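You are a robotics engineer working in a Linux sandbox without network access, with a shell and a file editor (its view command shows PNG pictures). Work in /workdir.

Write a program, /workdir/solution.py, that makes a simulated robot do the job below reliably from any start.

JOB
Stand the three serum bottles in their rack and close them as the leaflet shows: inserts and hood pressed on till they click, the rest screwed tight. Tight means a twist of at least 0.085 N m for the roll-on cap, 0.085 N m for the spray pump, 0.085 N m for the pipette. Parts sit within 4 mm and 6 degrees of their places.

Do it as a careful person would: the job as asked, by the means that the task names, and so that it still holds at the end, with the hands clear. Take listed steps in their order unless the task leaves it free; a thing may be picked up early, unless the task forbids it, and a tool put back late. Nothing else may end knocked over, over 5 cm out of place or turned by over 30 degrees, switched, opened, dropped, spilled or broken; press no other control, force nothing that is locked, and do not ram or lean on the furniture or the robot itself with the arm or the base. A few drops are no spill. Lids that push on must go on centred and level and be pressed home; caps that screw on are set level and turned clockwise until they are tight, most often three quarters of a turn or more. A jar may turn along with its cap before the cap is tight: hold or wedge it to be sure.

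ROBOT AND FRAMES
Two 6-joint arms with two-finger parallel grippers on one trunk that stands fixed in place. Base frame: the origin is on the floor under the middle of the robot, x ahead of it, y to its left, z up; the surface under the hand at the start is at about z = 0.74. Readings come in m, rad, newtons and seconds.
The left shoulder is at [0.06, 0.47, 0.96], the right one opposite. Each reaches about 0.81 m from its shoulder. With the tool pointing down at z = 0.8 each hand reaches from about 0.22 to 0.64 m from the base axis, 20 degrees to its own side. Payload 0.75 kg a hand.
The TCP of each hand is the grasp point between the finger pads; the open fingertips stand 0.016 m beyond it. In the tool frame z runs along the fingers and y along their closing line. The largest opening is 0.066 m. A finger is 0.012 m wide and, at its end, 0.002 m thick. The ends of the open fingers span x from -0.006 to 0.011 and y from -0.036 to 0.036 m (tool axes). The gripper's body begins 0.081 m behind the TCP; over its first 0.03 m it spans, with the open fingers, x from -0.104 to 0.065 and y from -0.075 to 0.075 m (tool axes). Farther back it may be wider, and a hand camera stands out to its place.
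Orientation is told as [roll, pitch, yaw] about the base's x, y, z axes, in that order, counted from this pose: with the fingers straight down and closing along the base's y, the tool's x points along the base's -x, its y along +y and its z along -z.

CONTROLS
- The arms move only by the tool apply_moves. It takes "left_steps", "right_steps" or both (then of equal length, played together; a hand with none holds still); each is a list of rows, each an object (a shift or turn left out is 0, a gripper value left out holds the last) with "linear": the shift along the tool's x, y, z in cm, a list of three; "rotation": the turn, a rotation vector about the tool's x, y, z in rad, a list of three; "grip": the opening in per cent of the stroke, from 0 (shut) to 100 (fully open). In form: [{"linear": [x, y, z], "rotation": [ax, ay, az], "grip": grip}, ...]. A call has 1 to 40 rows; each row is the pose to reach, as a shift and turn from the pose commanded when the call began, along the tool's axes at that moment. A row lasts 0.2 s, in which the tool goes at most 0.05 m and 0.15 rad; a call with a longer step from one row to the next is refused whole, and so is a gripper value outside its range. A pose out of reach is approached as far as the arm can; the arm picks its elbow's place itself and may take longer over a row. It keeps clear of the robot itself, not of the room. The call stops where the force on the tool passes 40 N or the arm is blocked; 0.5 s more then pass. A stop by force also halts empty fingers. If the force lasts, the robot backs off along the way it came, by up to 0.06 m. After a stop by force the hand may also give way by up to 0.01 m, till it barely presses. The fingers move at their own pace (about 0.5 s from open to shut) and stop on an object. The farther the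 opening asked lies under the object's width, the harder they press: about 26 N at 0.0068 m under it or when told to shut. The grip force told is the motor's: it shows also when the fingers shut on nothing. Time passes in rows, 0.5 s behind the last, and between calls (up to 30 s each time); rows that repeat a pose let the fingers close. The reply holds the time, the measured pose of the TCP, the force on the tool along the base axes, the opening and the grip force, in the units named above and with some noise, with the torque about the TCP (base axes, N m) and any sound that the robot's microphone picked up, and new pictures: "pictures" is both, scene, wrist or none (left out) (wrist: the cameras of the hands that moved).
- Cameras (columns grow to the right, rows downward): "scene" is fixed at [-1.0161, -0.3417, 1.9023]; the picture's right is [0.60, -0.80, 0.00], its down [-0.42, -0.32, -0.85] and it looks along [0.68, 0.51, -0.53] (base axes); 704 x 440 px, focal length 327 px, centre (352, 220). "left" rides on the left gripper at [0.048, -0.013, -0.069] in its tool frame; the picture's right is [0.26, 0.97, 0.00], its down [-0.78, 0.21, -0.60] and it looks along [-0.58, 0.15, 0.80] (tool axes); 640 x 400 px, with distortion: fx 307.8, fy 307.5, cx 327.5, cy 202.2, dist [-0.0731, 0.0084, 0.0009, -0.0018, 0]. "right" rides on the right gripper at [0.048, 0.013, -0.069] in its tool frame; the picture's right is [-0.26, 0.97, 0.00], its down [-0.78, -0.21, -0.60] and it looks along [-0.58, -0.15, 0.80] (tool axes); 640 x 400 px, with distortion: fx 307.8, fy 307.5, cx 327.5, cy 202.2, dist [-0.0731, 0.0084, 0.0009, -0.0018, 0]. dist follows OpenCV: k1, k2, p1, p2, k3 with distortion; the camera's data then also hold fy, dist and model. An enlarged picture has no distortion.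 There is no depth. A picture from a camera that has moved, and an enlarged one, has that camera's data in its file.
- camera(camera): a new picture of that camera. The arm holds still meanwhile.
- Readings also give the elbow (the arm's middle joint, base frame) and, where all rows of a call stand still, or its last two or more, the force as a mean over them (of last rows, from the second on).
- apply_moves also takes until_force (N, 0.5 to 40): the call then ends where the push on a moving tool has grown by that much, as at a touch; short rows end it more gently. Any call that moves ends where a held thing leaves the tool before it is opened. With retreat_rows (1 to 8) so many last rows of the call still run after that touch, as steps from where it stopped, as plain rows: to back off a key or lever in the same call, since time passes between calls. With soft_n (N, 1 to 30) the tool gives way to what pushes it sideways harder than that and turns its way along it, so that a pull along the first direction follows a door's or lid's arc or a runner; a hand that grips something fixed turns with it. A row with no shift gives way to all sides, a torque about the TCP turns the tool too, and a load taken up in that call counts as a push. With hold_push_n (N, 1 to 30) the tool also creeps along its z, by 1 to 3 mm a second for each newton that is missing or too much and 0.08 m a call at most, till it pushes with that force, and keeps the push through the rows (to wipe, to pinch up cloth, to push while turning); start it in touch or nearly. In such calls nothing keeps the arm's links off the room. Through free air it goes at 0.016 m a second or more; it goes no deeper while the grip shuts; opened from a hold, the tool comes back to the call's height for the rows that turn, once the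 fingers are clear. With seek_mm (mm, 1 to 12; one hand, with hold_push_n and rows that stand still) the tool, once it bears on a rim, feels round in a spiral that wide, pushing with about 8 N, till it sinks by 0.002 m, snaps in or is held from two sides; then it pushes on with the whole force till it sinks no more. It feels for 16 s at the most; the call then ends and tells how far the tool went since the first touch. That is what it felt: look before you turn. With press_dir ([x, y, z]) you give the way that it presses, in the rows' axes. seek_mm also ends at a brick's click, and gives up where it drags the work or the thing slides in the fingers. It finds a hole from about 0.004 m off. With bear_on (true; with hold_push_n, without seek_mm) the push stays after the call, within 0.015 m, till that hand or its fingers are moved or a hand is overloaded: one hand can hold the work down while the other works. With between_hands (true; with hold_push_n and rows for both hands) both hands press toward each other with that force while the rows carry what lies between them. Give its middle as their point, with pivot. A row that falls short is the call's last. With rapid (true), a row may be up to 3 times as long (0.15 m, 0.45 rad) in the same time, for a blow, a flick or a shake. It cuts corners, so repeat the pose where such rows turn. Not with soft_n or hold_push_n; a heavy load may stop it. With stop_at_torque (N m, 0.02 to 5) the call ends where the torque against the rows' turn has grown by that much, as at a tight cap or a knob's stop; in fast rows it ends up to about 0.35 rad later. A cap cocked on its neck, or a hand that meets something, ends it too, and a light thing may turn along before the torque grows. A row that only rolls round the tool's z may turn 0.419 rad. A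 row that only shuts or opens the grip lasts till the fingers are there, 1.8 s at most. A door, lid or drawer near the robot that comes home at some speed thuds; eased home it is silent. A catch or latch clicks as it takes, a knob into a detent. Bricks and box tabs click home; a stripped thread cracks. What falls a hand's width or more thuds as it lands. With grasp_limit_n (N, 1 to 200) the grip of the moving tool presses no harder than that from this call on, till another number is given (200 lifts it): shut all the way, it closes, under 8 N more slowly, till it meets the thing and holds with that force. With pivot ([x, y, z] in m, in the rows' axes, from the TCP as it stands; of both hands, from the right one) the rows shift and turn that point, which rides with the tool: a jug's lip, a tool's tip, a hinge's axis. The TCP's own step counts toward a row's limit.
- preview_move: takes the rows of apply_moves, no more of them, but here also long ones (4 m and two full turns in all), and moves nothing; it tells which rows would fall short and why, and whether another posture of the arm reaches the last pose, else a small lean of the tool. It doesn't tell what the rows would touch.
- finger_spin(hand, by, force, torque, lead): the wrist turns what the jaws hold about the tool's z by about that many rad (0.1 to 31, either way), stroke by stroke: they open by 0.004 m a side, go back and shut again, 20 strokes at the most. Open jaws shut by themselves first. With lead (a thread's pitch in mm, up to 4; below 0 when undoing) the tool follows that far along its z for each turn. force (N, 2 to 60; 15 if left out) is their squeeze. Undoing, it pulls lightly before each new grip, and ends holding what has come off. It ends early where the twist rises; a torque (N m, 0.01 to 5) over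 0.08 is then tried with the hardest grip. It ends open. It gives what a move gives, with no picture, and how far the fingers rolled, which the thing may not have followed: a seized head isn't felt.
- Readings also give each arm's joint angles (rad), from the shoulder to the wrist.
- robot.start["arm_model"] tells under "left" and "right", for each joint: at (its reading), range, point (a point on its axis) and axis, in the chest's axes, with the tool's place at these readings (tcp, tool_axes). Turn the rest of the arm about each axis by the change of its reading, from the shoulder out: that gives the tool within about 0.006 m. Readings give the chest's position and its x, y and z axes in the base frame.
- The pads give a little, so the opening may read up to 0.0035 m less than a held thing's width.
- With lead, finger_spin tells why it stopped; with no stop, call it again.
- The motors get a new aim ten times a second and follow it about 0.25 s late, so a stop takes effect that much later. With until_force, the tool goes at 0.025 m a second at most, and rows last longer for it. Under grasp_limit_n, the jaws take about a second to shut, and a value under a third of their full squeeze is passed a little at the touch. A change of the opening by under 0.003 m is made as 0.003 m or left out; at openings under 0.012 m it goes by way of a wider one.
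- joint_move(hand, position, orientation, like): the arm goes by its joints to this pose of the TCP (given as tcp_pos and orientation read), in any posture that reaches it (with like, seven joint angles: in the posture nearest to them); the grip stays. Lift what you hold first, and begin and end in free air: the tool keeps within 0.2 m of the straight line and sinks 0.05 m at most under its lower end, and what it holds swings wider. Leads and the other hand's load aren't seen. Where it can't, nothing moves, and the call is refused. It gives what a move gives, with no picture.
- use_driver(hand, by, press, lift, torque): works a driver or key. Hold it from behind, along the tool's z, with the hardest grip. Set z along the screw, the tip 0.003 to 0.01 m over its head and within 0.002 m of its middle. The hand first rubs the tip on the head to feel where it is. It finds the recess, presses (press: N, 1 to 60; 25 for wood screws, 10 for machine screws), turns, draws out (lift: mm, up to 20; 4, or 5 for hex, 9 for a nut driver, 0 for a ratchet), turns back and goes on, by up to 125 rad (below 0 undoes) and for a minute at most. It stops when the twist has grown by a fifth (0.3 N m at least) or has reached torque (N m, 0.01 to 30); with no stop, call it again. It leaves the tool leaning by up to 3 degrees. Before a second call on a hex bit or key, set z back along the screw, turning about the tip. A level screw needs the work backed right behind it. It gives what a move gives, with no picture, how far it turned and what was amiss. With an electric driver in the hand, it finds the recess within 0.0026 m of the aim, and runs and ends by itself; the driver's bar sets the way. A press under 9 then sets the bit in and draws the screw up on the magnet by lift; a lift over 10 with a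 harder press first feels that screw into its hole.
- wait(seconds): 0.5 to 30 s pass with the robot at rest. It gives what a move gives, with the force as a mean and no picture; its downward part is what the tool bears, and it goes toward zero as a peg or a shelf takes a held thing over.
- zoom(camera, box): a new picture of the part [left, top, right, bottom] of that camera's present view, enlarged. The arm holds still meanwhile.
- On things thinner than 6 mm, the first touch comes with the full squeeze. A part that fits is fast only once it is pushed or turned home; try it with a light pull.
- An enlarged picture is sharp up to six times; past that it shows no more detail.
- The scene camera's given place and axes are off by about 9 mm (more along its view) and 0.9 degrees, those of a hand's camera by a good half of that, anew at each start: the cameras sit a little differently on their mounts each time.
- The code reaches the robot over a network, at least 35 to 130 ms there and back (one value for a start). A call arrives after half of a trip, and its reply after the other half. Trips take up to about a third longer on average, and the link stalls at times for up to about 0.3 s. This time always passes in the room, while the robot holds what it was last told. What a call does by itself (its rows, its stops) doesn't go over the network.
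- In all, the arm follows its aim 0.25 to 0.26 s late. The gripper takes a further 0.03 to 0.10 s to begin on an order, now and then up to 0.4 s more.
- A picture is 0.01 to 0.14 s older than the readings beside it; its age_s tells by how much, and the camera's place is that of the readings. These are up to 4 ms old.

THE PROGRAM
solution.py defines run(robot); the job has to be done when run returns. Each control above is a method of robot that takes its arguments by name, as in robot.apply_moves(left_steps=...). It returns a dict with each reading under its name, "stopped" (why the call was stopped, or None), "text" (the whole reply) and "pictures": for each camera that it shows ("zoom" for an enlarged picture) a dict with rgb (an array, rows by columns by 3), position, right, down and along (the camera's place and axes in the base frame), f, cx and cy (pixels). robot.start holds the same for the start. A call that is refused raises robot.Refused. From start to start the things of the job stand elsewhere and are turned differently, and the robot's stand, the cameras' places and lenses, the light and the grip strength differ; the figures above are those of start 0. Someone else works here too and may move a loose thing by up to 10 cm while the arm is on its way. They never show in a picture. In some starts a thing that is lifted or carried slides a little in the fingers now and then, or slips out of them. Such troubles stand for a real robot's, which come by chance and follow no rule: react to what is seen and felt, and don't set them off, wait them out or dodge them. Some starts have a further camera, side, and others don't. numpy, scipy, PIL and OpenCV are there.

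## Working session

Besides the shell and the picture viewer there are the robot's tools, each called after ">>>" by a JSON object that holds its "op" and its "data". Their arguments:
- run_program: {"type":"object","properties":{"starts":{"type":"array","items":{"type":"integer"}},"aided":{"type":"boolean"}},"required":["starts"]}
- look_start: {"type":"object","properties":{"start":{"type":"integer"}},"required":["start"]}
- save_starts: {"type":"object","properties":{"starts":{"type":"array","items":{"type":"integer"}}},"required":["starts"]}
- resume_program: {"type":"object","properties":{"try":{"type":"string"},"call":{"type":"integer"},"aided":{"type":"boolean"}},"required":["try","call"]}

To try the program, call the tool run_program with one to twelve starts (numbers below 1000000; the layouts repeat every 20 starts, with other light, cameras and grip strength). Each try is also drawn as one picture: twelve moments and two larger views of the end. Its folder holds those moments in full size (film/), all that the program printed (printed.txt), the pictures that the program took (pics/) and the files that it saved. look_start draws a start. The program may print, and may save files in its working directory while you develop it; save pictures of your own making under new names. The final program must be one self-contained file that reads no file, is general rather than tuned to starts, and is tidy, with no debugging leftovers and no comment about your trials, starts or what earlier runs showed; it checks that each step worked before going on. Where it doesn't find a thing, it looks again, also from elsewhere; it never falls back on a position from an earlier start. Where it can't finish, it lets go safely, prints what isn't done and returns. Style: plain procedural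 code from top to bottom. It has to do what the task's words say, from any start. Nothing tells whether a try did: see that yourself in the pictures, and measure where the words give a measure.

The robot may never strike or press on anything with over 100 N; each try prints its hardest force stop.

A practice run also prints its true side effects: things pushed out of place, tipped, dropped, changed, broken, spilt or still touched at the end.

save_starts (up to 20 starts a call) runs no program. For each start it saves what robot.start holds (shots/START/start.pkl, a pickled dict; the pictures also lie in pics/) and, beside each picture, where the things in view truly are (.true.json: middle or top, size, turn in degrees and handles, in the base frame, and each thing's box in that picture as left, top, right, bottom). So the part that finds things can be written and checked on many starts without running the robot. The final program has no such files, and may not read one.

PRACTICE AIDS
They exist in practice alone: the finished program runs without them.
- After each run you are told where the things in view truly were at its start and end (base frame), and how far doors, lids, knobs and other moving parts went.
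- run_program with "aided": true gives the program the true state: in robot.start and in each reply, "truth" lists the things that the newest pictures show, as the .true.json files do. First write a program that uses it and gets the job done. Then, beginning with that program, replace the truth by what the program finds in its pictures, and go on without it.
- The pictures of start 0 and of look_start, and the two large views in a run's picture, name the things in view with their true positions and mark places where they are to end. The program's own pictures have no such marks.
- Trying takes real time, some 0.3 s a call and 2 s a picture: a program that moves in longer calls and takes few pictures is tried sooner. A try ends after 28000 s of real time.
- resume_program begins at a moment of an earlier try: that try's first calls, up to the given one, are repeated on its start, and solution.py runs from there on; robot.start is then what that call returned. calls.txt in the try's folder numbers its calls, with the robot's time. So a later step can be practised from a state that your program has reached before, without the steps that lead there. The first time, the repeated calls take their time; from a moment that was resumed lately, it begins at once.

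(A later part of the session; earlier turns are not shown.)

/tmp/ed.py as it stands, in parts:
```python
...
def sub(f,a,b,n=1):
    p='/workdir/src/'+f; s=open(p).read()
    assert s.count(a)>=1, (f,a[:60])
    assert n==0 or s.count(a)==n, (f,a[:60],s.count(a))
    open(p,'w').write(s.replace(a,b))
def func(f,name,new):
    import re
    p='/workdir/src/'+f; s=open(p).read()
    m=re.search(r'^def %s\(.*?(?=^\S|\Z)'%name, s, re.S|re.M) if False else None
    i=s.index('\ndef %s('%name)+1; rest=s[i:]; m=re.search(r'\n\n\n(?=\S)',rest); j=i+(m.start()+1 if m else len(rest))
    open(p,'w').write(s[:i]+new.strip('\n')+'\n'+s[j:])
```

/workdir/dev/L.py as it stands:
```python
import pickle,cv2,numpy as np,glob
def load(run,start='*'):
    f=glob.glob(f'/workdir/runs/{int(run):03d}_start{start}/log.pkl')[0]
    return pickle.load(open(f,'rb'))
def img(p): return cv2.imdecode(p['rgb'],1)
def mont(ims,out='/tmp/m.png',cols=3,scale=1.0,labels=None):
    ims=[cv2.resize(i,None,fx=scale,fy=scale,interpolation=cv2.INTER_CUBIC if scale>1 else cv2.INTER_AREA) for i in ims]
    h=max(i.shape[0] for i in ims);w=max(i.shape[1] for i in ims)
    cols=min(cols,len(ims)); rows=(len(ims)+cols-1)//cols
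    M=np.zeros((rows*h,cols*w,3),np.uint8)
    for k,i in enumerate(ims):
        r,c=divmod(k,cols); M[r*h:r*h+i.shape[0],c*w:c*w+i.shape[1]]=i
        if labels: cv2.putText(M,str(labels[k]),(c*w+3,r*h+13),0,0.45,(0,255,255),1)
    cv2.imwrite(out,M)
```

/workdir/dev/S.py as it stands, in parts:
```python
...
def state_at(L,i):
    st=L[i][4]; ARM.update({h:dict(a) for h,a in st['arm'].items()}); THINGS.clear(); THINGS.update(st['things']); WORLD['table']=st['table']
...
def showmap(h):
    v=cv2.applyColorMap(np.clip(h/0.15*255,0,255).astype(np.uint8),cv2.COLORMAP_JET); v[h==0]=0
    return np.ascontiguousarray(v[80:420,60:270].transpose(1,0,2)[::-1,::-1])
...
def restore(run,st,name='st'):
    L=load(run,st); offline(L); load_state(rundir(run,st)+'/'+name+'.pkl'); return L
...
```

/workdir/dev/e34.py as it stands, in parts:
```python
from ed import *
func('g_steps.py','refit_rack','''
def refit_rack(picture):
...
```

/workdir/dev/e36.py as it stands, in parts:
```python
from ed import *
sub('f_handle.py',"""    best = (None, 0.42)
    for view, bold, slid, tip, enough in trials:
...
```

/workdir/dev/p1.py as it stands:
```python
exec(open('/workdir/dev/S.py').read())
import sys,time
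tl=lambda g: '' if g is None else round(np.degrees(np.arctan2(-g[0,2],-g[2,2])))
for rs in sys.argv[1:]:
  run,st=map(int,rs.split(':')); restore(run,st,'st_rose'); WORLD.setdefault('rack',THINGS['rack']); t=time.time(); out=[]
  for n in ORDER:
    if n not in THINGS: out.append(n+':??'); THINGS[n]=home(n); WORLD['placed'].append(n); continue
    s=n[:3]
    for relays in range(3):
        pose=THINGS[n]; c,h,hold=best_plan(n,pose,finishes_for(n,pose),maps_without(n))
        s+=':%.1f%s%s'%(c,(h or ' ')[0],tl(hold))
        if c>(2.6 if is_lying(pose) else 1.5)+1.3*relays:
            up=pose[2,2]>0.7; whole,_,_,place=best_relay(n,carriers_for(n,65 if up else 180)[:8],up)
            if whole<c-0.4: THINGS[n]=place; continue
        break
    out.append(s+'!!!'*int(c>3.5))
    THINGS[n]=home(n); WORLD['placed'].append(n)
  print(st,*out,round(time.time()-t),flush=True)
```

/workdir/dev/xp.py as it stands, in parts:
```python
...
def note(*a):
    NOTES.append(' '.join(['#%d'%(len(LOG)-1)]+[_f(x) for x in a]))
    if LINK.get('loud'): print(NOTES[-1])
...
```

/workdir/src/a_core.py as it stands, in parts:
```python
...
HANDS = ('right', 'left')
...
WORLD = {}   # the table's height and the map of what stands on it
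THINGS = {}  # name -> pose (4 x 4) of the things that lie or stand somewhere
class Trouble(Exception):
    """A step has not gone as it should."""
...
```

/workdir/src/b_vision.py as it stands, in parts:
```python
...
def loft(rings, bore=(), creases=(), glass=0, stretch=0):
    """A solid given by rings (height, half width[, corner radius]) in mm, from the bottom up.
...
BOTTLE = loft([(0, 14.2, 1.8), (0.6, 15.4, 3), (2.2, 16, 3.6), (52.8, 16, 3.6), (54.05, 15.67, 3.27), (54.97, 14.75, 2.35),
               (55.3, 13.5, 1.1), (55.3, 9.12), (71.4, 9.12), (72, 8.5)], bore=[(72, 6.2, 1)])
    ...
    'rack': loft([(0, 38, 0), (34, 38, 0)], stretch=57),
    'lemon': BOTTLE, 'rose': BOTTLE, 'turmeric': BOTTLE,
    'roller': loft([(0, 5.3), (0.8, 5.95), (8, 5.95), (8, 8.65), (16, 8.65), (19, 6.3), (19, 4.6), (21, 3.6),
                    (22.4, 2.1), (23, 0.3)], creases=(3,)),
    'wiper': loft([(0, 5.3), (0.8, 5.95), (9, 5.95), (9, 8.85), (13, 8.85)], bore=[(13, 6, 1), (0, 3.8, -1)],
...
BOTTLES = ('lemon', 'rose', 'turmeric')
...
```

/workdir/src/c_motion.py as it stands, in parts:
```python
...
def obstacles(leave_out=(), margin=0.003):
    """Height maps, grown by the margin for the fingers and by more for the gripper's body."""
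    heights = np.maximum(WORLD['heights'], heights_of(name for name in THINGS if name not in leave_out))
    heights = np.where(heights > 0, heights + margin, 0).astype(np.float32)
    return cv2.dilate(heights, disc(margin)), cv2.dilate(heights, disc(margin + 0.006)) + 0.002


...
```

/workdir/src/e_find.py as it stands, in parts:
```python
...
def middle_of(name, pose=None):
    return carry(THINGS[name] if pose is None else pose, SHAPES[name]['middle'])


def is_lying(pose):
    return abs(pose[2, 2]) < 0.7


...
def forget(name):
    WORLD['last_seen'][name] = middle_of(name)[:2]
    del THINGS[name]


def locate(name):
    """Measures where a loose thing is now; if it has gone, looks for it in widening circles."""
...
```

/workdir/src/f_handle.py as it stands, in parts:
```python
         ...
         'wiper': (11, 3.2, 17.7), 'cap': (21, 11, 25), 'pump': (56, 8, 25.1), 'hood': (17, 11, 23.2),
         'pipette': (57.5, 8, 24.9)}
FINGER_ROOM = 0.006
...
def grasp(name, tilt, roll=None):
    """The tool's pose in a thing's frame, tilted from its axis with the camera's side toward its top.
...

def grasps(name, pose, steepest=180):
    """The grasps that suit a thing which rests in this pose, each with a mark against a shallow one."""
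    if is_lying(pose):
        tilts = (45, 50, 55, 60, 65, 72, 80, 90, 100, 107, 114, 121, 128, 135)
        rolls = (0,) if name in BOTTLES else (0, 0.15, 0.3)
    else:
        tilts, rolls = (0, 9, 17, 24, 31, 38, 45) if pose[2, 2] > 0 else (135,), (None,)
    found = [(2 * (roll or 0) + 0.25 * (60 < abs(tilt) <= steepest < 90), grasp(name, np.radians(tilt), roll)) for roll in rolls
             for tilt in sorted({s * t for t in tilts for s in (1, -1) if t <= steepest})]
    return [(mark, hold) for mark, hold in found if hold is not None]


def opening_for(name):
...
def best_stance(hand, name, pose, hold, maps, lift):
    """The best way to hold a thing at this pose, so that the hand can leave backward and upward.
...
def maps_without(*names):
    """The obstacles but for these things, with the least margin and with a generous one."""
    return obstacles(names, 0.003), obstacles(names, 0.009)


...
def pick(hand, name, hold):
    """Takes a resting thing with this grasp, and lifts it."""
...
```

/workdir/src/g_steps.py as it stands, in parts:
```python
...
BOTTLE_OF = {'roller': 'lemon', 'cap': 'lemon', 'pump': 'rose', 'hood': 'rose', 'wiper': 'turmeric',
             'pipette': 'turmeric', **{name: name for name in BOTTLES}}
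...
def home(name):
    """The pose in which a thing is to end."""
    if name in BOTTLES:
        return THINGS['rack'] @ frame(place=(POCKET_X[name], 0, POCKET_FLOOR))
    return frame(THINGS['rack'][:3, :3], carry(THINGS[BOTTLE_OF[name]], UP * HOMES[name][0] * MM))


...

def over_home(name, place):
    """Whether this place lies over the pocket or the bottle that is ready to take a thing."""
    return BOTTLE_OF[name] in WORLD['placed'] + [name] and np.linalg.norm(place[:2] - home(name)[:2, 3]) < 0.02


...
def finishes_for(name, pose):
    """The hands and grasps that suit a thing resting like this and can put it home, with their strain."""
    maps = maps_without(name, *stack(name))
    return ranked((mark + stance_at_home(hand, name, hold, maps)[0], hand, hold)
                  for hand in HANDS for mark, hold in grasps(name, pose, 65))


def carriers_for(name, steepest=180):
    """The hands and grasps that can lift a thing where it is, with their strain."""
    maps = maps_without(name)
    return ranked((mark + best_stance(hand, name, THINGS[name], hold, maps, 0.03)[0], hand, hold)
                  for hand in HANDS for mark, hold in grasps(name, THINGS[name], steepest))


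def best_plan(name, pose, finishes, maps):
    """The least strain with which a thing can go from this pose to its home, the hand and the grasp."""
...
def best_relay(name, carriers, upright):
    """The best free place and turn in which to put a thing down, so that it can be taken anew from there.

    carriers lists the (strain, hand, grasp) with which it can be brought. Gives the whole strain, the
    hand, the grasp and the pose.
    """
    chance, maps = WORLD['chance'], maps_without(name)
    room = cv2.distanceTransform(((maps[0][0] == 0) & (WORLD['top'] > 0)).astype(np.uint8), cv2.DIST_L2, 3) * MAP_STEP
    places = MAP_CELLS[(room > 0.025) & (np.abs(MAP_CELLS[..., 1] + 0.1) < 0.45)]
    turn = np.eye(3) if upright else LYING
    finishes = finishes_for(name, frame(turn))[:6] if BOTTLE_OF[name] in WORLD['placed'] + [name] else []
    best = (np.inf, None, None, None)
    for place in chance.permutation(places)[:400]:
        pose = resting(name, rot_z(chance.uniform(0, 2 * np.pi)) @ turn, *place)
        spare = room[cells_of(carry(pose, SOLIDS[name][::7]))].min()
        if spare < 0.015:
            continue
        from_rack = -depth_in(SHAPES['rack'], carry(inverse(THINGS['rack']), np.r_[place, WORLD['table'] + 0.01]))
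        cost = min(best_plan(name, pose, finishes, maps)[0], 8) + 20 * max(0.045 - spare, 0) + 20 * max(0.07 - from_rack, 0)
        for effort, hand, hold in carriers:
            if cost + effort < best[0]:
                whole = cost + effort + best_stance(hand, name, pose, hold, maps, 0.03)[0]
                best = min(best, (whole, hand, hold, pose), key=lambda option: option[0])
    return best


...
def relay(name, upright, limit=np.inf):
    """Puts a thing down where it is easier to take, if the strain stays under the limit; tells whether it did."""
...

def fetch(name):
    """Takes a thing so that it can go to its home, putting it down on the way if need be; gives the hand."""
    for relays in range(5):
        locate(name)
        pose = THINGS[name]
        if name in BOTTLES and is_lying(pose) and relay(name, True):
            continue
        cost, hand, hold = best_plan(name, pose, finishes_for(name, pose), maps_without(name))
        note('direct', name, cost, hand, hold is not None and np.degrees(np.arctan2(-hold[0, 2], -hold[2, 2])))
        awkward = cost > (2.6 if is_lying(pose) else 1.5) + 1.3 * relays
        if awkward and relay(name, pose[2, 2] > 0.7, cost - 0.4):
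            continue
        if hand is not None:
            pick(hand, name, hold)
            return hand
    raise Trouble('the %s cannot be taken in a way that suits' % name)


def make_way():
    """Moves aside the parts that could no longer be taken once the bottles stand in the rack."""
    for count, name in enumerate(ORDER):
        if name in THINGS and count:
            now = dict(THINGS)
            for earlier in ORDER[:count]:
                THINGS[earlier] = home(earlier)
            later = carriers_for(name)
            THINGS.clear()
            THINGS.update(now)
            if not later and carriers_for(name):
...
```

```bash
cd /workdir/dev; sed -e "s/restore(run,st,'st_rose');/L=restore(run,st,'st_rose'); i=[k for k,l in enumerate(L) if l[1] and 'do_step' in l[1]][0]; state_at(L,i); WORLD.update(L[i][4]['small']);/" -e "s/^  for n in ORDER:/  print({n:len(carriers_for(n)) for n in ORDER if n in THINGS})\n  for n in ORDER:/" p1.py > p2.py; python3 p2.py 32:54 32:50 32:56 31:41; python3 - <<'EOF'
exec(open('/workdir/dev/S.py').read())
L=restore(32,54,'st_rose'); i=[k for k,l in enumerate(L) if l[1] and 'do_step' in l[1]][0]; state_at(L,i)
cv2.imwrite('/tmp/m.png',cv2.resize(showmap(obstacles(margin=0)[0]),None,fx=3,fy=3,interpolation=0))
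print({n:(middle_of(n)*1000).round() for n in THINGS})
EOF
```

```text
{'rose': 12, 'lemon': 0, 'turmeric': 3, 'roller': 30, 'wiper': 16, 'cap': 1, 'pump': 62, 'pipette': 81}
54 ros:1.5r-31 lem:inf !!! tur:inf :1.6r-31 rol:inf :2.2r-55 wip:1.3r-24 cap:3.6r-55!!! pum:2.7r-45 hood:?? pip:4.4r65:2.1r-45 23
{'rose': 23, 'lemon': 16, 'turmeric': 9, 'roller': 29, 'wiper': 21, 'cap': 18, 'pump': 56, 'hood': 19, 'pipette': 22}
50 ros:0.8r-9 lem:0.3r0 tur:1.0r-17 rol:2.7r55 wip:0.0r0 cap:inf :2.1r-45 pum:2.5r-60 hoo:0.1r0 pip:inf :2.2r-50 16
{'rose': 17, 'lemon': 26, 'turmeric': 9, 'roller': 23, 'wiper': 18, 'cap': 48, 'pump': 46, 'hood': 9, 'pipette': 52}
56 ros:1.6r24:0.2r0 lem:0.2r0 tur:2.0r-31 rol:2.9r60 wip:0.1r0 cap:inf :2.2r-50 pum:4.0r65:2.3r-45 hoo:0.7r-17 pip:3.9r-65:2.2r-45 24
{'rose': 19, 'lemon': 11, 'turmeric': 9, 'roller': 27, 'wiper': 17, 'cap': 55, 'pump': 59, 'hood': 24, 'pipette': 49}
41 ros:1.7r-24 lem:0.9r-17 tur:inf :1.5l-24 rol:2.4r-45 wip:1.5l-31 cap:2.7r60 pum:2.9r-45 hoo:1.2r-24 pip:inf :2.4l55 14
{'rack': array([ 629., -155.,  757.]), 'lemon': array([654., -18., 776.]), 'rose': array([468.,  86., 776.]), 'turmeric': array([624.,  82., 776.]), 'roller': array([422.,  29., 749.]), 'wiper': array([ 481., -107.,  746.]), 'cap': array([493.,  29., 752.]), 'pump': array([ 467., -253.,  753.]), 'pipette': array([435., -34., 752.])}
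```

View /tmp/m.png

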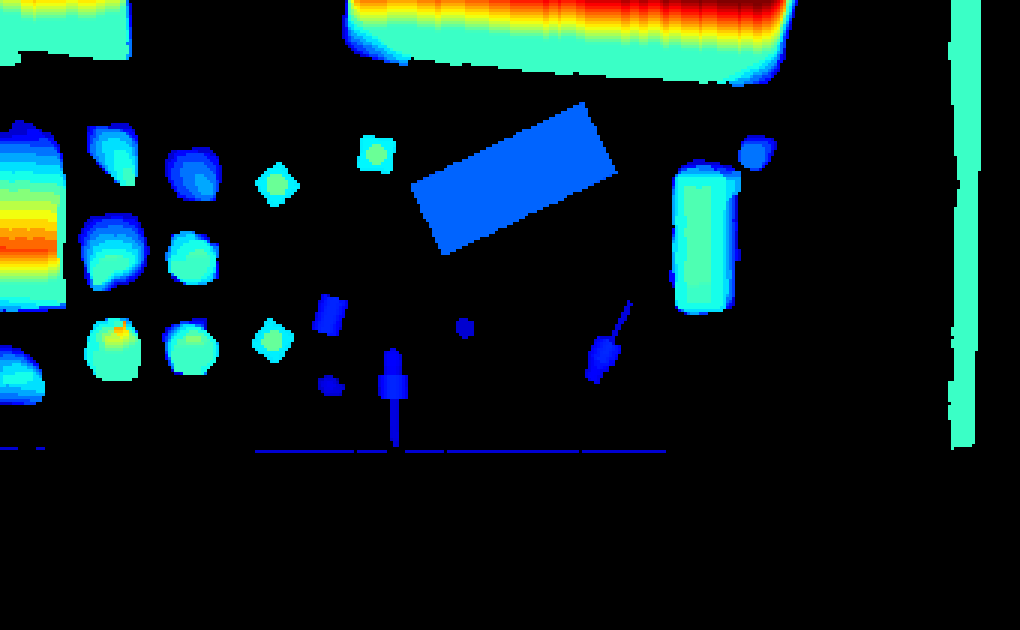

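```bash
cd /workdir; cat lay.py; python3 lay.py | cut -c1-220
```

```text
import json,glob,pickle
N={'bottle rack':'rack','lemon serum bottle':'L','rose serum bottle':'R','turmeric serum bottle':'T','roller ball':'ball','roll-on cap':'cap','spray pump':'pump','pump hood':'hood','neck wiper':'wip','pipette':'pip','pipette block':'blk','serum leaflet':'leaf','honey pot':'honey'}
for s in range(20):
    th={}
    for f in glob.glob(f'shots/{s}/pics/*.true.json'):
        for t in json.load(open(f))['things']: th[t['name']]=t
    st=pickle.load(open(f'shots/{s}/start.pkl','rb'))
    print(s,' '.join(f"{N[n]}({th[n]['centre'][0]*1000:.0f},{th[n]['centre'][1]*1000:.0f},{th[n]['yaw']:.0f}{'/lie' if th[n]['tilt']>45 else ''})" for n in N if n in th), 'z',th['bottle rack']['foot_top_z'][0], st['chest position'])
0 rack(594,-198,148) L(571,103,-77) R(456,-215,6) T(576,-33,145) ball(435,-260,10/lie) cap(515,-24,141/lie) pump(399,-103,169/lie) hood(403,-329,-41) wip(399,27,-159) pip(653,-415,30/lie) blk(560,-340,-90) honey(450,165,
1 rack(520,-11,73) L(588,-155,-24) R(407,-106,147) T(587,-282,100) ball(342,-102,142/lie) cap(282,-232,-54/lie) pump(389,-242,140/lie) hood(425,-38,159) pip(372,-430,55/lie) blk(460,-340,-90) honey(350,165,-90) z 0.74 [-
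2 rack(451,-126,95) L(534,-83,173) R(487,18,109) T(312,-164,172) ball(579,-27,48/lie) cap(583,-188,36/lie) pump(310,-57,128/lie) hood(406,-412,-9) wip(347,-268,-7) pip(396,16,176/lie) blk(460,-340,-90) honey(350,165,-90)
3 rack(478,-208,93) L(358,-113,-57) R(343,-46,147) T(489,75,-34) ball(572,-126,-150/lie) cap(574,-216,67/lie) pump(378,-240,-82/lie) hood(416,-43,93) wip(398,108,178) pip(494,-12,-115/lie) blk(460,-340,-90) honey(350,165
4 rack(438,-201,103) L(401,107,-173) R(582,-175,-65) T(321,-72,-49) ball(276,-20,99/lie) cap(487,-62,114/lie) pump(571,-267,-55/lie) hood(577,2,-47) wip(312,-182,7) pip(523,-444,87/lie) blk(460,-340,-90) honey(350,165,-9
5 rack(483,-101,-104) L(308,-215,-90) R(583,21,-120) T(473,-263,2) ball(368,-4,139/lie) cap(394,-422,158/lie) pump(341,-118,-133/lie) hood(327,59,-77) wip(383,-211,-8) pip(370,-273,-13/lie) blk(460,-340,-90) honey(350,16
6 rack(467,-68,93) L(555,49,-28) R(335,-76,-62) T(385,72,176) cap(463,-238,-102/lie) pump(326,-197,-19/lie) hood(345,-298,-67) pip(434,-474,-74/lie) blk(460,-340,-90) leaf(701,-233,-99) honey(350,165,-90) z 0.74 [0.0, 0.
7 rack(570,-235,-87) L(440,-201,-62) R(531,57,154) T(592,-5,-41) ball(496,-264,144/lie) cap(417,-457,102/lie) pump(428,-103,-65/lie) hood(671,-231,151) wip(501,-136,101) pip(675,-305,28/lie) blk(560,-390,-90) honey(450,1
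8 rack(479,-215,39) L(324,-143,97) R(524,51,164) T(555,-67,2) ball(348,-354,16/lie) cap(420,64,132/lie) hood(507,-47,-94) pip(424,-62,-141/lie) blk(460,-340,-90) z 0.74 [-0.0001, -0.0001, 0.9599]
9 rack(494,-145,75) L(372,-1,-40) R(321,101,-102) T(329,-79,9) cap(599,-11,-50/lie) pump(610,-331,88/lie) wip(309,20,-2) pip(380,-165,-101/lie) blk(460,-340,-90) honey(350,165,-90) z 0.74 [-0.0, 0.0, 0.9601]
10 rack(460,-244,-106) L(479,-77,-152) R(447,-14,94) T(578,-121,16) ball(455,42,-1/lie) cap(593,-186,122/lie) pump(325,-293,133/lie) hood(289,-177,-58) wip(385,-96,149) pip(315,-393,13/lie) blk(460,-390,-90) honey(350,11
11 rack(487,-223,-90) L(311,-248,-148) R(466,-30,88) T(322,-124,174) ball(399,-26,-15/lie) cap(574,-383,-55/lie) pump(584,-139,53/lie) hood(352,-372,-31) wip(370,-243,-146) pip(591,-275,-94/lie) blk(460,-440,-90) honey(3
12 rack(566,-173,82) L(422,101,71) R(464,-31,75) T(324,-13,-37) cap(545,1,-139/lie) pump(407,-130,27/lie) hood(474,56,152) pip(403,-40,-65/lie) blk(460,-340,-90) honey(350,165,-90) z 0.74 [-0.0002, -0.0001, 0.96]
13 rack(470,-170,-90) L(346,-404,173) R(550,-19,-32) T(367,-184,-89) ball(337,20,174/lie) cap(553,-157,-8/lie) pump(377,-277,2/lie) hood(565,-309,110) pip(291,-260,-72/lie) blk(460,-340,-90) honey(350,165,-90) z 0.74 [0.
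14 rack(623,-153,116) L(647,-17,-96) R(460,86,-35) T(616,82,-51) ball(415,29,-115/lie) cap(486,29,163/lie) pump(461,-252,153/lie) hood(647,-392,20) wip(474,-106,4) pip(405,-35,2/lie) blk(560,-340,-90) honey(450,165,-90) 
15 rack(483,-123,-85) L(402,33,77) R(350,-248,102) T(518,48,39) ball(297,1,-121/lie) cap(530,-275,-117/lie) pump(368,-130,58/lie) hood(324,-327,76) pip(326,-385,8/lie) blk(460,-340,-90) honey(350,165,-90) z 0.74 [0.0001,
16 rack(471,-193,-92) L(321,-41,-89) R(460,46,27) T(564,-36,-17) ball(591,-210,-44/lie) cap(395,-113,-26/lie) pump(320,-242,-41/lie) hood(599,-148,-92) wip(410,-35,128) pip(449,-450,122/lie) blk(460,-340,-90) honey(350,1
17 rack(498,-195,-180) L(536,-100,70) R(434,-78,113) T(315,-174,-17) ball(313,-98,-145/lie) cap(427,-450,115/lie) pump(340,-239,169/lie) hood(439,13,-54) wip(291,50,-169) pip(516,-15,93/lie) blk(460,-340,-90) honey(350,1
18 rack(468,55,178) L(308,-312,-6) R(382,-136,46) T(360,-31,40) cap(466,-166,160/lie) pump(302,-202,137/lie) hood(452,-103,-47) wip(395,-263,-124) pip(516,-244,29/lie) blk(410,-340,-90) honey(300,165,-90) z 0.74 [0.0, 0.
19 rack(470,-220,-90) L(434,-64,53) R(513,-6,110) T(379,-157,-64) ball(429,24,134/lie) cap(545,-323,114/lie) hood(577,-204,-36) wip(325,-62,-54) pip(366,-504,-57/lie) blk(460,-390,-90) honey(350,115,-90) z 0.74 [0.0001, 
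```

```bash
cd /workdir/dev; cat > e37.py <<'EOF'
from ed import *
sub('b_vision.py',"""    'lemon': BOTTLE, 'rose': BOTTLE, 'turmeric': BOTTLE,
""","""    'lemon': BOTTLE, 'rose': BOTTLE, 'turmeric': BOTTLE,
    'neck': loft([(0, 21), (55.3, 21), (55.3, 9.12), (71.4, 9.12), (72, 8.5)], bore=[(72, 6.2, 1)], glass=56),
""")
sub('f_handle.py',"'pipette': (57.5, 8, 24.9)}","'pipette': (57.5, 8, 24.9), 'neck': (65, 5, 18.6)}")
func('f_handle.py','grasps','''
def grasps(name, pose, steepest=180):
    """The grasps that suit a thing which rests in this pose, each with a mark against a shallow or steep one."""
    if is_lying(pose):
        tilts = (45, 50, 55, 60, 65, 72, 80, 90, 100, 107, 114, 121, 128, 135)
        rolls = (0,) if name in BOTTLES else (0, 0.15, 0.3)
    else:
        tilts, rolls = (0, 9, 17, 24, 31, 38, 45, 52, 58, 65) if pose[2, 2] > 0 else (122, 135), (None,)
    found = [(2 * (roll or 0) + 0.25 * (abs(tilt) == steepest), grasp(name, np.radians(tilt), roll)) for roll in rolls
             for tilt in sorted({s * t for t in tilts for s in (1, -1) if t <= steepest})]
    return [(mark, hold) for mark, hold in found if hold is not None]
''')
sub('g_steps.py',"for hand in HANDS for mark, hold in grasps(name, pose, 65))","for hand in HANDS for mark, hold in grasps(name, pose, 65 if is_lying(pose) else 45))")
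sub('g_steps.py',"return BOTTLE_OF[name] in WORLD['placed'] + [name] and np","return is_due(name) and np")
sub('g_steps.py',"""def over_home(name, place):""","""def is_due(name):
    \"\"\"Whether the pocket or the bottle is there that is to take a thing.\"\"\"
    return BOTTLE_OF.get(name) in WORLD['placed'] + [name]


def over_home(name, place):""")
sub('g_steps.py',"if BOTTLE_OF[name] in WORLD['placed'] + [name] else []","if is_due(name) else []")
sub('g_steps.py',"""            if cost + effort < best[0]:
                whole = cost + effort + best_stance(hand, name, pose, hold, maps, 0.03)[0]
""","""            if cost + effort / 2 < best[0]:
                whole = cost + (effort + best_stance(hand, name, pose, hold, maps, 0.03)[0]) / 2
""")
func('g_steps.py','fetch','''
def fetch(name):
    """Takes a thing so that it can go to its home, putting it down on the way if need be; gives the hand.

    A fallen bottle is first stood up. One whose sides no hand can face is moved by its round neck.
    """
    for relays in range(5):
        if 'neck' in THINGS:
            forget('neck')
        if 'neck' in WORLD['last_seen']:
            WORLD['last_seen'][name] = WORLD['last_seen'].pop('neck')
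        locate(name)
        pose = THINGS[name]
        if name in BOTTLES and is_lying(pose) and relay(name, True):
            continue
        cost, hand, hold = best_plan(name, pose, finishes_for(name, pose), maps_without(name))
        note('direct', name, cost, hand, hold is not None and np.degrees(np.arctan2(-hold[0, 2], -hold[2, 2])))
        awkward = cost > (2.6 if is_lying(pose) else 1.7) + 1.3 * relays
        if awkward and relay(name, pose[2, 2] > 0.7, cost - 0.4):
            continue
        if hand is not None:
            pick(hand, name, hold)
            return hand
        if name in BOTTLES and not is_lying(pose):
            THINGS['neck'] = THINGS.pop(name)
            relay('neck', True)
    raise Trouble('the %s cannot be taken in a way that suits' % name)
''')
EOF
PYTHONPATH=. python3 e37.py
sed -i 's/else 1.5)+1.3/else 1.7)+1.3/' p1.py p2.py
python3 - <<'EOF'
exec(open('/workdir/dev/S.py').read())
L=restore(32,54,'st_rose'); i=[k for k,l in enumerate(L) if l[1] and 'do_step' in l[1]][0]; state_at(L,i); WORLD.update(L[i][4]['small'])
THINGS['rose']=home('rose'); WORLD['placed'].append('rose')
print(len(carriers_for('lemon',65)))
THINGS['neck']=THINGS.pop('lemon'); c=carriers_for('neck',65); print([(round(a,1),b) for a,b,_ in c]); r=best_relay('neck',c[:8],True); print(r[0],r[1],r[3][:3,3])
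EOF
python3 p2.py 32:54 32:44 &  python3 p2.py 31:47 31:40; wait
```

```text
0
[(np.float64(1.7), 'right'), (np.float64(1.9), 'right'), (np.float64(2.0), 'right'), (np.float64(2.2), 'right'), (np.float64(2.9), 'right')]
9.47503084796023 right [ 0.43 -0.41  0.74]
{'rose': 9, 'lemon': 18, 'turmeric': 4, 'roller': 13, 'wiper': 14, 'cap': 72, 'pump': 67, 'hood': 10, 'pipette': 10}
47 ros:2.6r-38:0.1r0 lem:0.8r-9 tur:2.5r38:0.3r0 rol:inf :2.3r-50 wip:0.2r0 cap:2.5r-45 pum:2.8r60 hoo:1.3r-31 pip:inf :2.2r-50 17
{'rose': 12, 'lemon': 0, 'turmeric': 3, 'roller': 30, 'wiper': 18, 'cap': 1, 'pump': 62, 'pipette': 81}
54 ros:1.5r-31 lem:inf !!! tur:inf :1.7r-31 rol:inf :2.1r-45 wip:1.3r-24 cap:3.6r-55!!! pum:2.7r-45 hood:?? pip:4.4r65:2.1r-45 21
{'rose': 17, 'lemon': 14, 'turmeric': 9, 'roller': 9, 'wiper': 27, 'cap': 40, 'pump': 79, 'hood': 15, 'pipette': 38}
40 ros:0.6r-9 lem:inf :1.7r-17 tur:1.8r-31:0.3r0 rol:2.8r-45:2.1r-45 wip:0.4r-9 cap:3.9r-55:2.6r45 pum:3.2r65:2.2r-45 hoo:0.7r-9 pip:inf :2.6r50 22
{'rose': 8, 'lemon': 21, 'turmeric': 31, 'roller': 39, 'wiper': 17, 'cap': 65, 'pump': 45, 'hood': 15, 'pipette': 50}
44 ros:0.4r-9 lem:2.1r38:0.3r0 tur:0.2r0 rol:2.7r45:2.0r60 wip:0.0r0 cap:3.7r60:2.1r-45 pum:4.6r65:2.4r45 hoo:2.0r31:0.0r0 pip:2.7r-65 27
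```

```bash
cd /workdir && ls && wc -l src/*.py
```

```text
build.py
dev
lay.py
mont.py
pics
runs
shots
solution.py
src
src_v030
start0
  315 src/a_core.py
  428 src/b_vision.py
  259 src/c_motion.py
   96 src/d_calibrate.py
  217 src/e_find.py
  213 src/f_handle.py
  367 src/g_steps.py
  199 src/h_close.py
 2094 total
ctx5: run 030: start 3 whole job OK (25 min real, 1004 calls). Bottles catch 18.4 mm above home when >0.6 off centre (invisible step) -> must get below 14 before letting go.
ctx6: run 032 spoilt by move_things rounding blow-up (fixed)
```

```bash
cd /workdir && cat build.py && cat dev/full.py dev/xp.py dev/logger.py dev/n.sh
```

```text
import sys,glob
parts=[open(f).read() for f in sorted(glob.glob('/workdir/src/[a-y]_*.py'))]
src=''.join(parts)
for f in sys.argv[1:]: src+='\n\n'+open('/workdir/dev/'+f).read()
open('/workdir/solution.py','w').write(src)
_do_step = do_step
def do_step(name):
    note('STEP', name); save_state('st_' + name); _do_step(name)
run = logged(run)
TN={'rack':'bottle rack','lemon':'lemon serum','rose':'rose serum','turmeric':'turmeric serum','roller':'roller ball','cap':'roll-on cap','pump':'spray pump','hood':'pump hood','wiper':'neck wiper','pipette':'pipette'}
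NOTES=[]
def truth(name,fresh=None):
    if fresh and 'truth' in LINK['reply']: call('camera',camera=fresh)
    for t in LINK['reply'].get('truth') or []:
        if t['name'].startswith(TN[name]) and 'block' not in t['name']: return '%s@%s y%d t%d'%(name[:3],str((np.array(t['centre'])*1000).round().astype(int).tolist()).replace(' ',''),t['yaw'],t['tilt'])
    return ''
def _f(a):
    if isinstance(a,float): return '%.1f'%a if abs(a)>=3 else '%.2f'%a
    if isinstance(a,np.ndarray): return str((a[:3,3]*1000 if a.shape==(4,4) else a).round(1).tolist()).replace(' ','')
    return str(a)
def note(*a):
    NOTES.append(' '.join(['#%d'%(len(LOG)-1)]+[_f(x) for x in a]))
    if LINK.get('loud'): print(NOTES[-1])
def resume(robot,path):
    robot.start.setdefault('arm_model',pickle.load(open('/workdir/shots/3/start.pkl','rb'))['arm_model'])
    connect(robot); load_state(path); take_readings(robot.start)
def extra(r): return ' '.join(l[:400] for l in r['text'].splitlines() if not l.startswith(('left_','right_','chest','t:','left joints','right joints')))
def say(tag,h='right',*names):
    r=LINK['reply']; note(tag,'z',true_tool(h)[2,3]*1000,'F',ARM[h]['force'],'T',np.array(r[h+'_torque'])*100,'w',ARM[h]['width']*1000,'lag',((ARM[h]['command']-ARM[h]['q']-ARM[h]['sag'])*1000).round(),*[truth(n) for n in names],extra(r))
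def resume_at(robot,path,log,i):
    resume(robot,path); st=pickle.load(open(log,'rb'))[i+1][4]
    ARM.update({h:dict(a) for h,a in st['arm'].items()}); THINGS.clear(); THINGS.update(st['things']); WORLD.update(st.get('small',{})); take_readings(robot.start)
import pickle, traceback
LOG = []
def _slim(r):
    rr = {k: v for k, v in r.items() if k != 'pictures'}
    rr['pictures'] = {c: {k: (v if k != 'rgb' else cv2.imencode('.jpg', v[:, :, ::-1], [1, 93, cv2.IMWRITE_JPEG_SAMPLING_FACTOR, cv2.IMWRITE_JPEG_SAMPLING_FACTOR_444])[1]) for k, v in p.items()} for c, p in (r.get('pictures') or {}).items()}
    return rr
def _stack():
    import sys
    f = sys._getframe(2); out = []
    while f and f.f_code.co_name not in ('run', 'persist'): out.append(f.f_code.co_name); f = f.f_back
    return '/'.join(n for n in out[::-1] if n not in ('call', 'play', 'wrapped'))
def _state():
    return dict(things={k: v.copy() for k, v in THINGS.items()}, table=WORLD.get('table'), small={k: __import__('copy').deepcopy(v) for k, v in WORLD.items() if k not in ('heights', 'empty', 'top', 'chance')},
                arm={h: {k: (v.copy() if hasattr(v, 'copy') else v) for k, v in a.items()} for h, a in ARM.items()})
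class Logged:
    def __init__(s, robot):
        s.robot, s.start, s.Refused = robot, robot.start, robot.Refused
        LOG.append(('start', None, {}, _slim(robot.start), None))
    def __getattr__(s, name):
        def wrapped(**kw):
            st = _state(); r = getattr(s.robot, name)(**kw)
            LOG.append((name, _stack(), kw, _slim(r), st)); return r
        return wrapped
def save_state(name):
    w = {k: v for k, v in WORLD.items() if k not in ('sights', 'pictures')}
    w['empty'] = np.packbits(w['empty'])
    pickle.dump(dict(ARM=ARM, WORLD=w, THINGS=THINGS, calls=len(LOG) - 1), open(name + '.pkl', 'wb'))
def load_state(path):
    d = pickle.load(open(path, 'rb'))
    d['WORLD']['empty'] = np.unpackbits(d['WORLD']['empty']).reshape(WORLD['empty'].shape)
    ARM.update(d['ARM']); WORLD.update(d['WORLD']); THINGS.update(d['THINGS'])
def logged(main):
    def run(robot):
        np.set_printoptions(precision=2, suppress=True, linewidth=200)
        try: main(Logged(robot))
        except Exception: print(traceback.format_exc()[-1500:])
        finally: pickle.dump(LOG, open('log.pkl', 'wb')); open('notes.txt', 'w').write('\n'.join(NOTES) + '\n')
    return run
#!/bin/bash
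# n.sh RUN START [from] [to]  -> notes without rack/stack lines
f=$(printf '/workdir/runs/%03d_start%s/notes.txt' $1 $2)
awk -v a=${3:-0} -v b=${4:-99999} '{n=substr($1,2)+0; if(n>=a&&n<=b) print}' $f | grep -Ev "${SKIP:- (rack|stack|approach) }" | cut -c1-170
```

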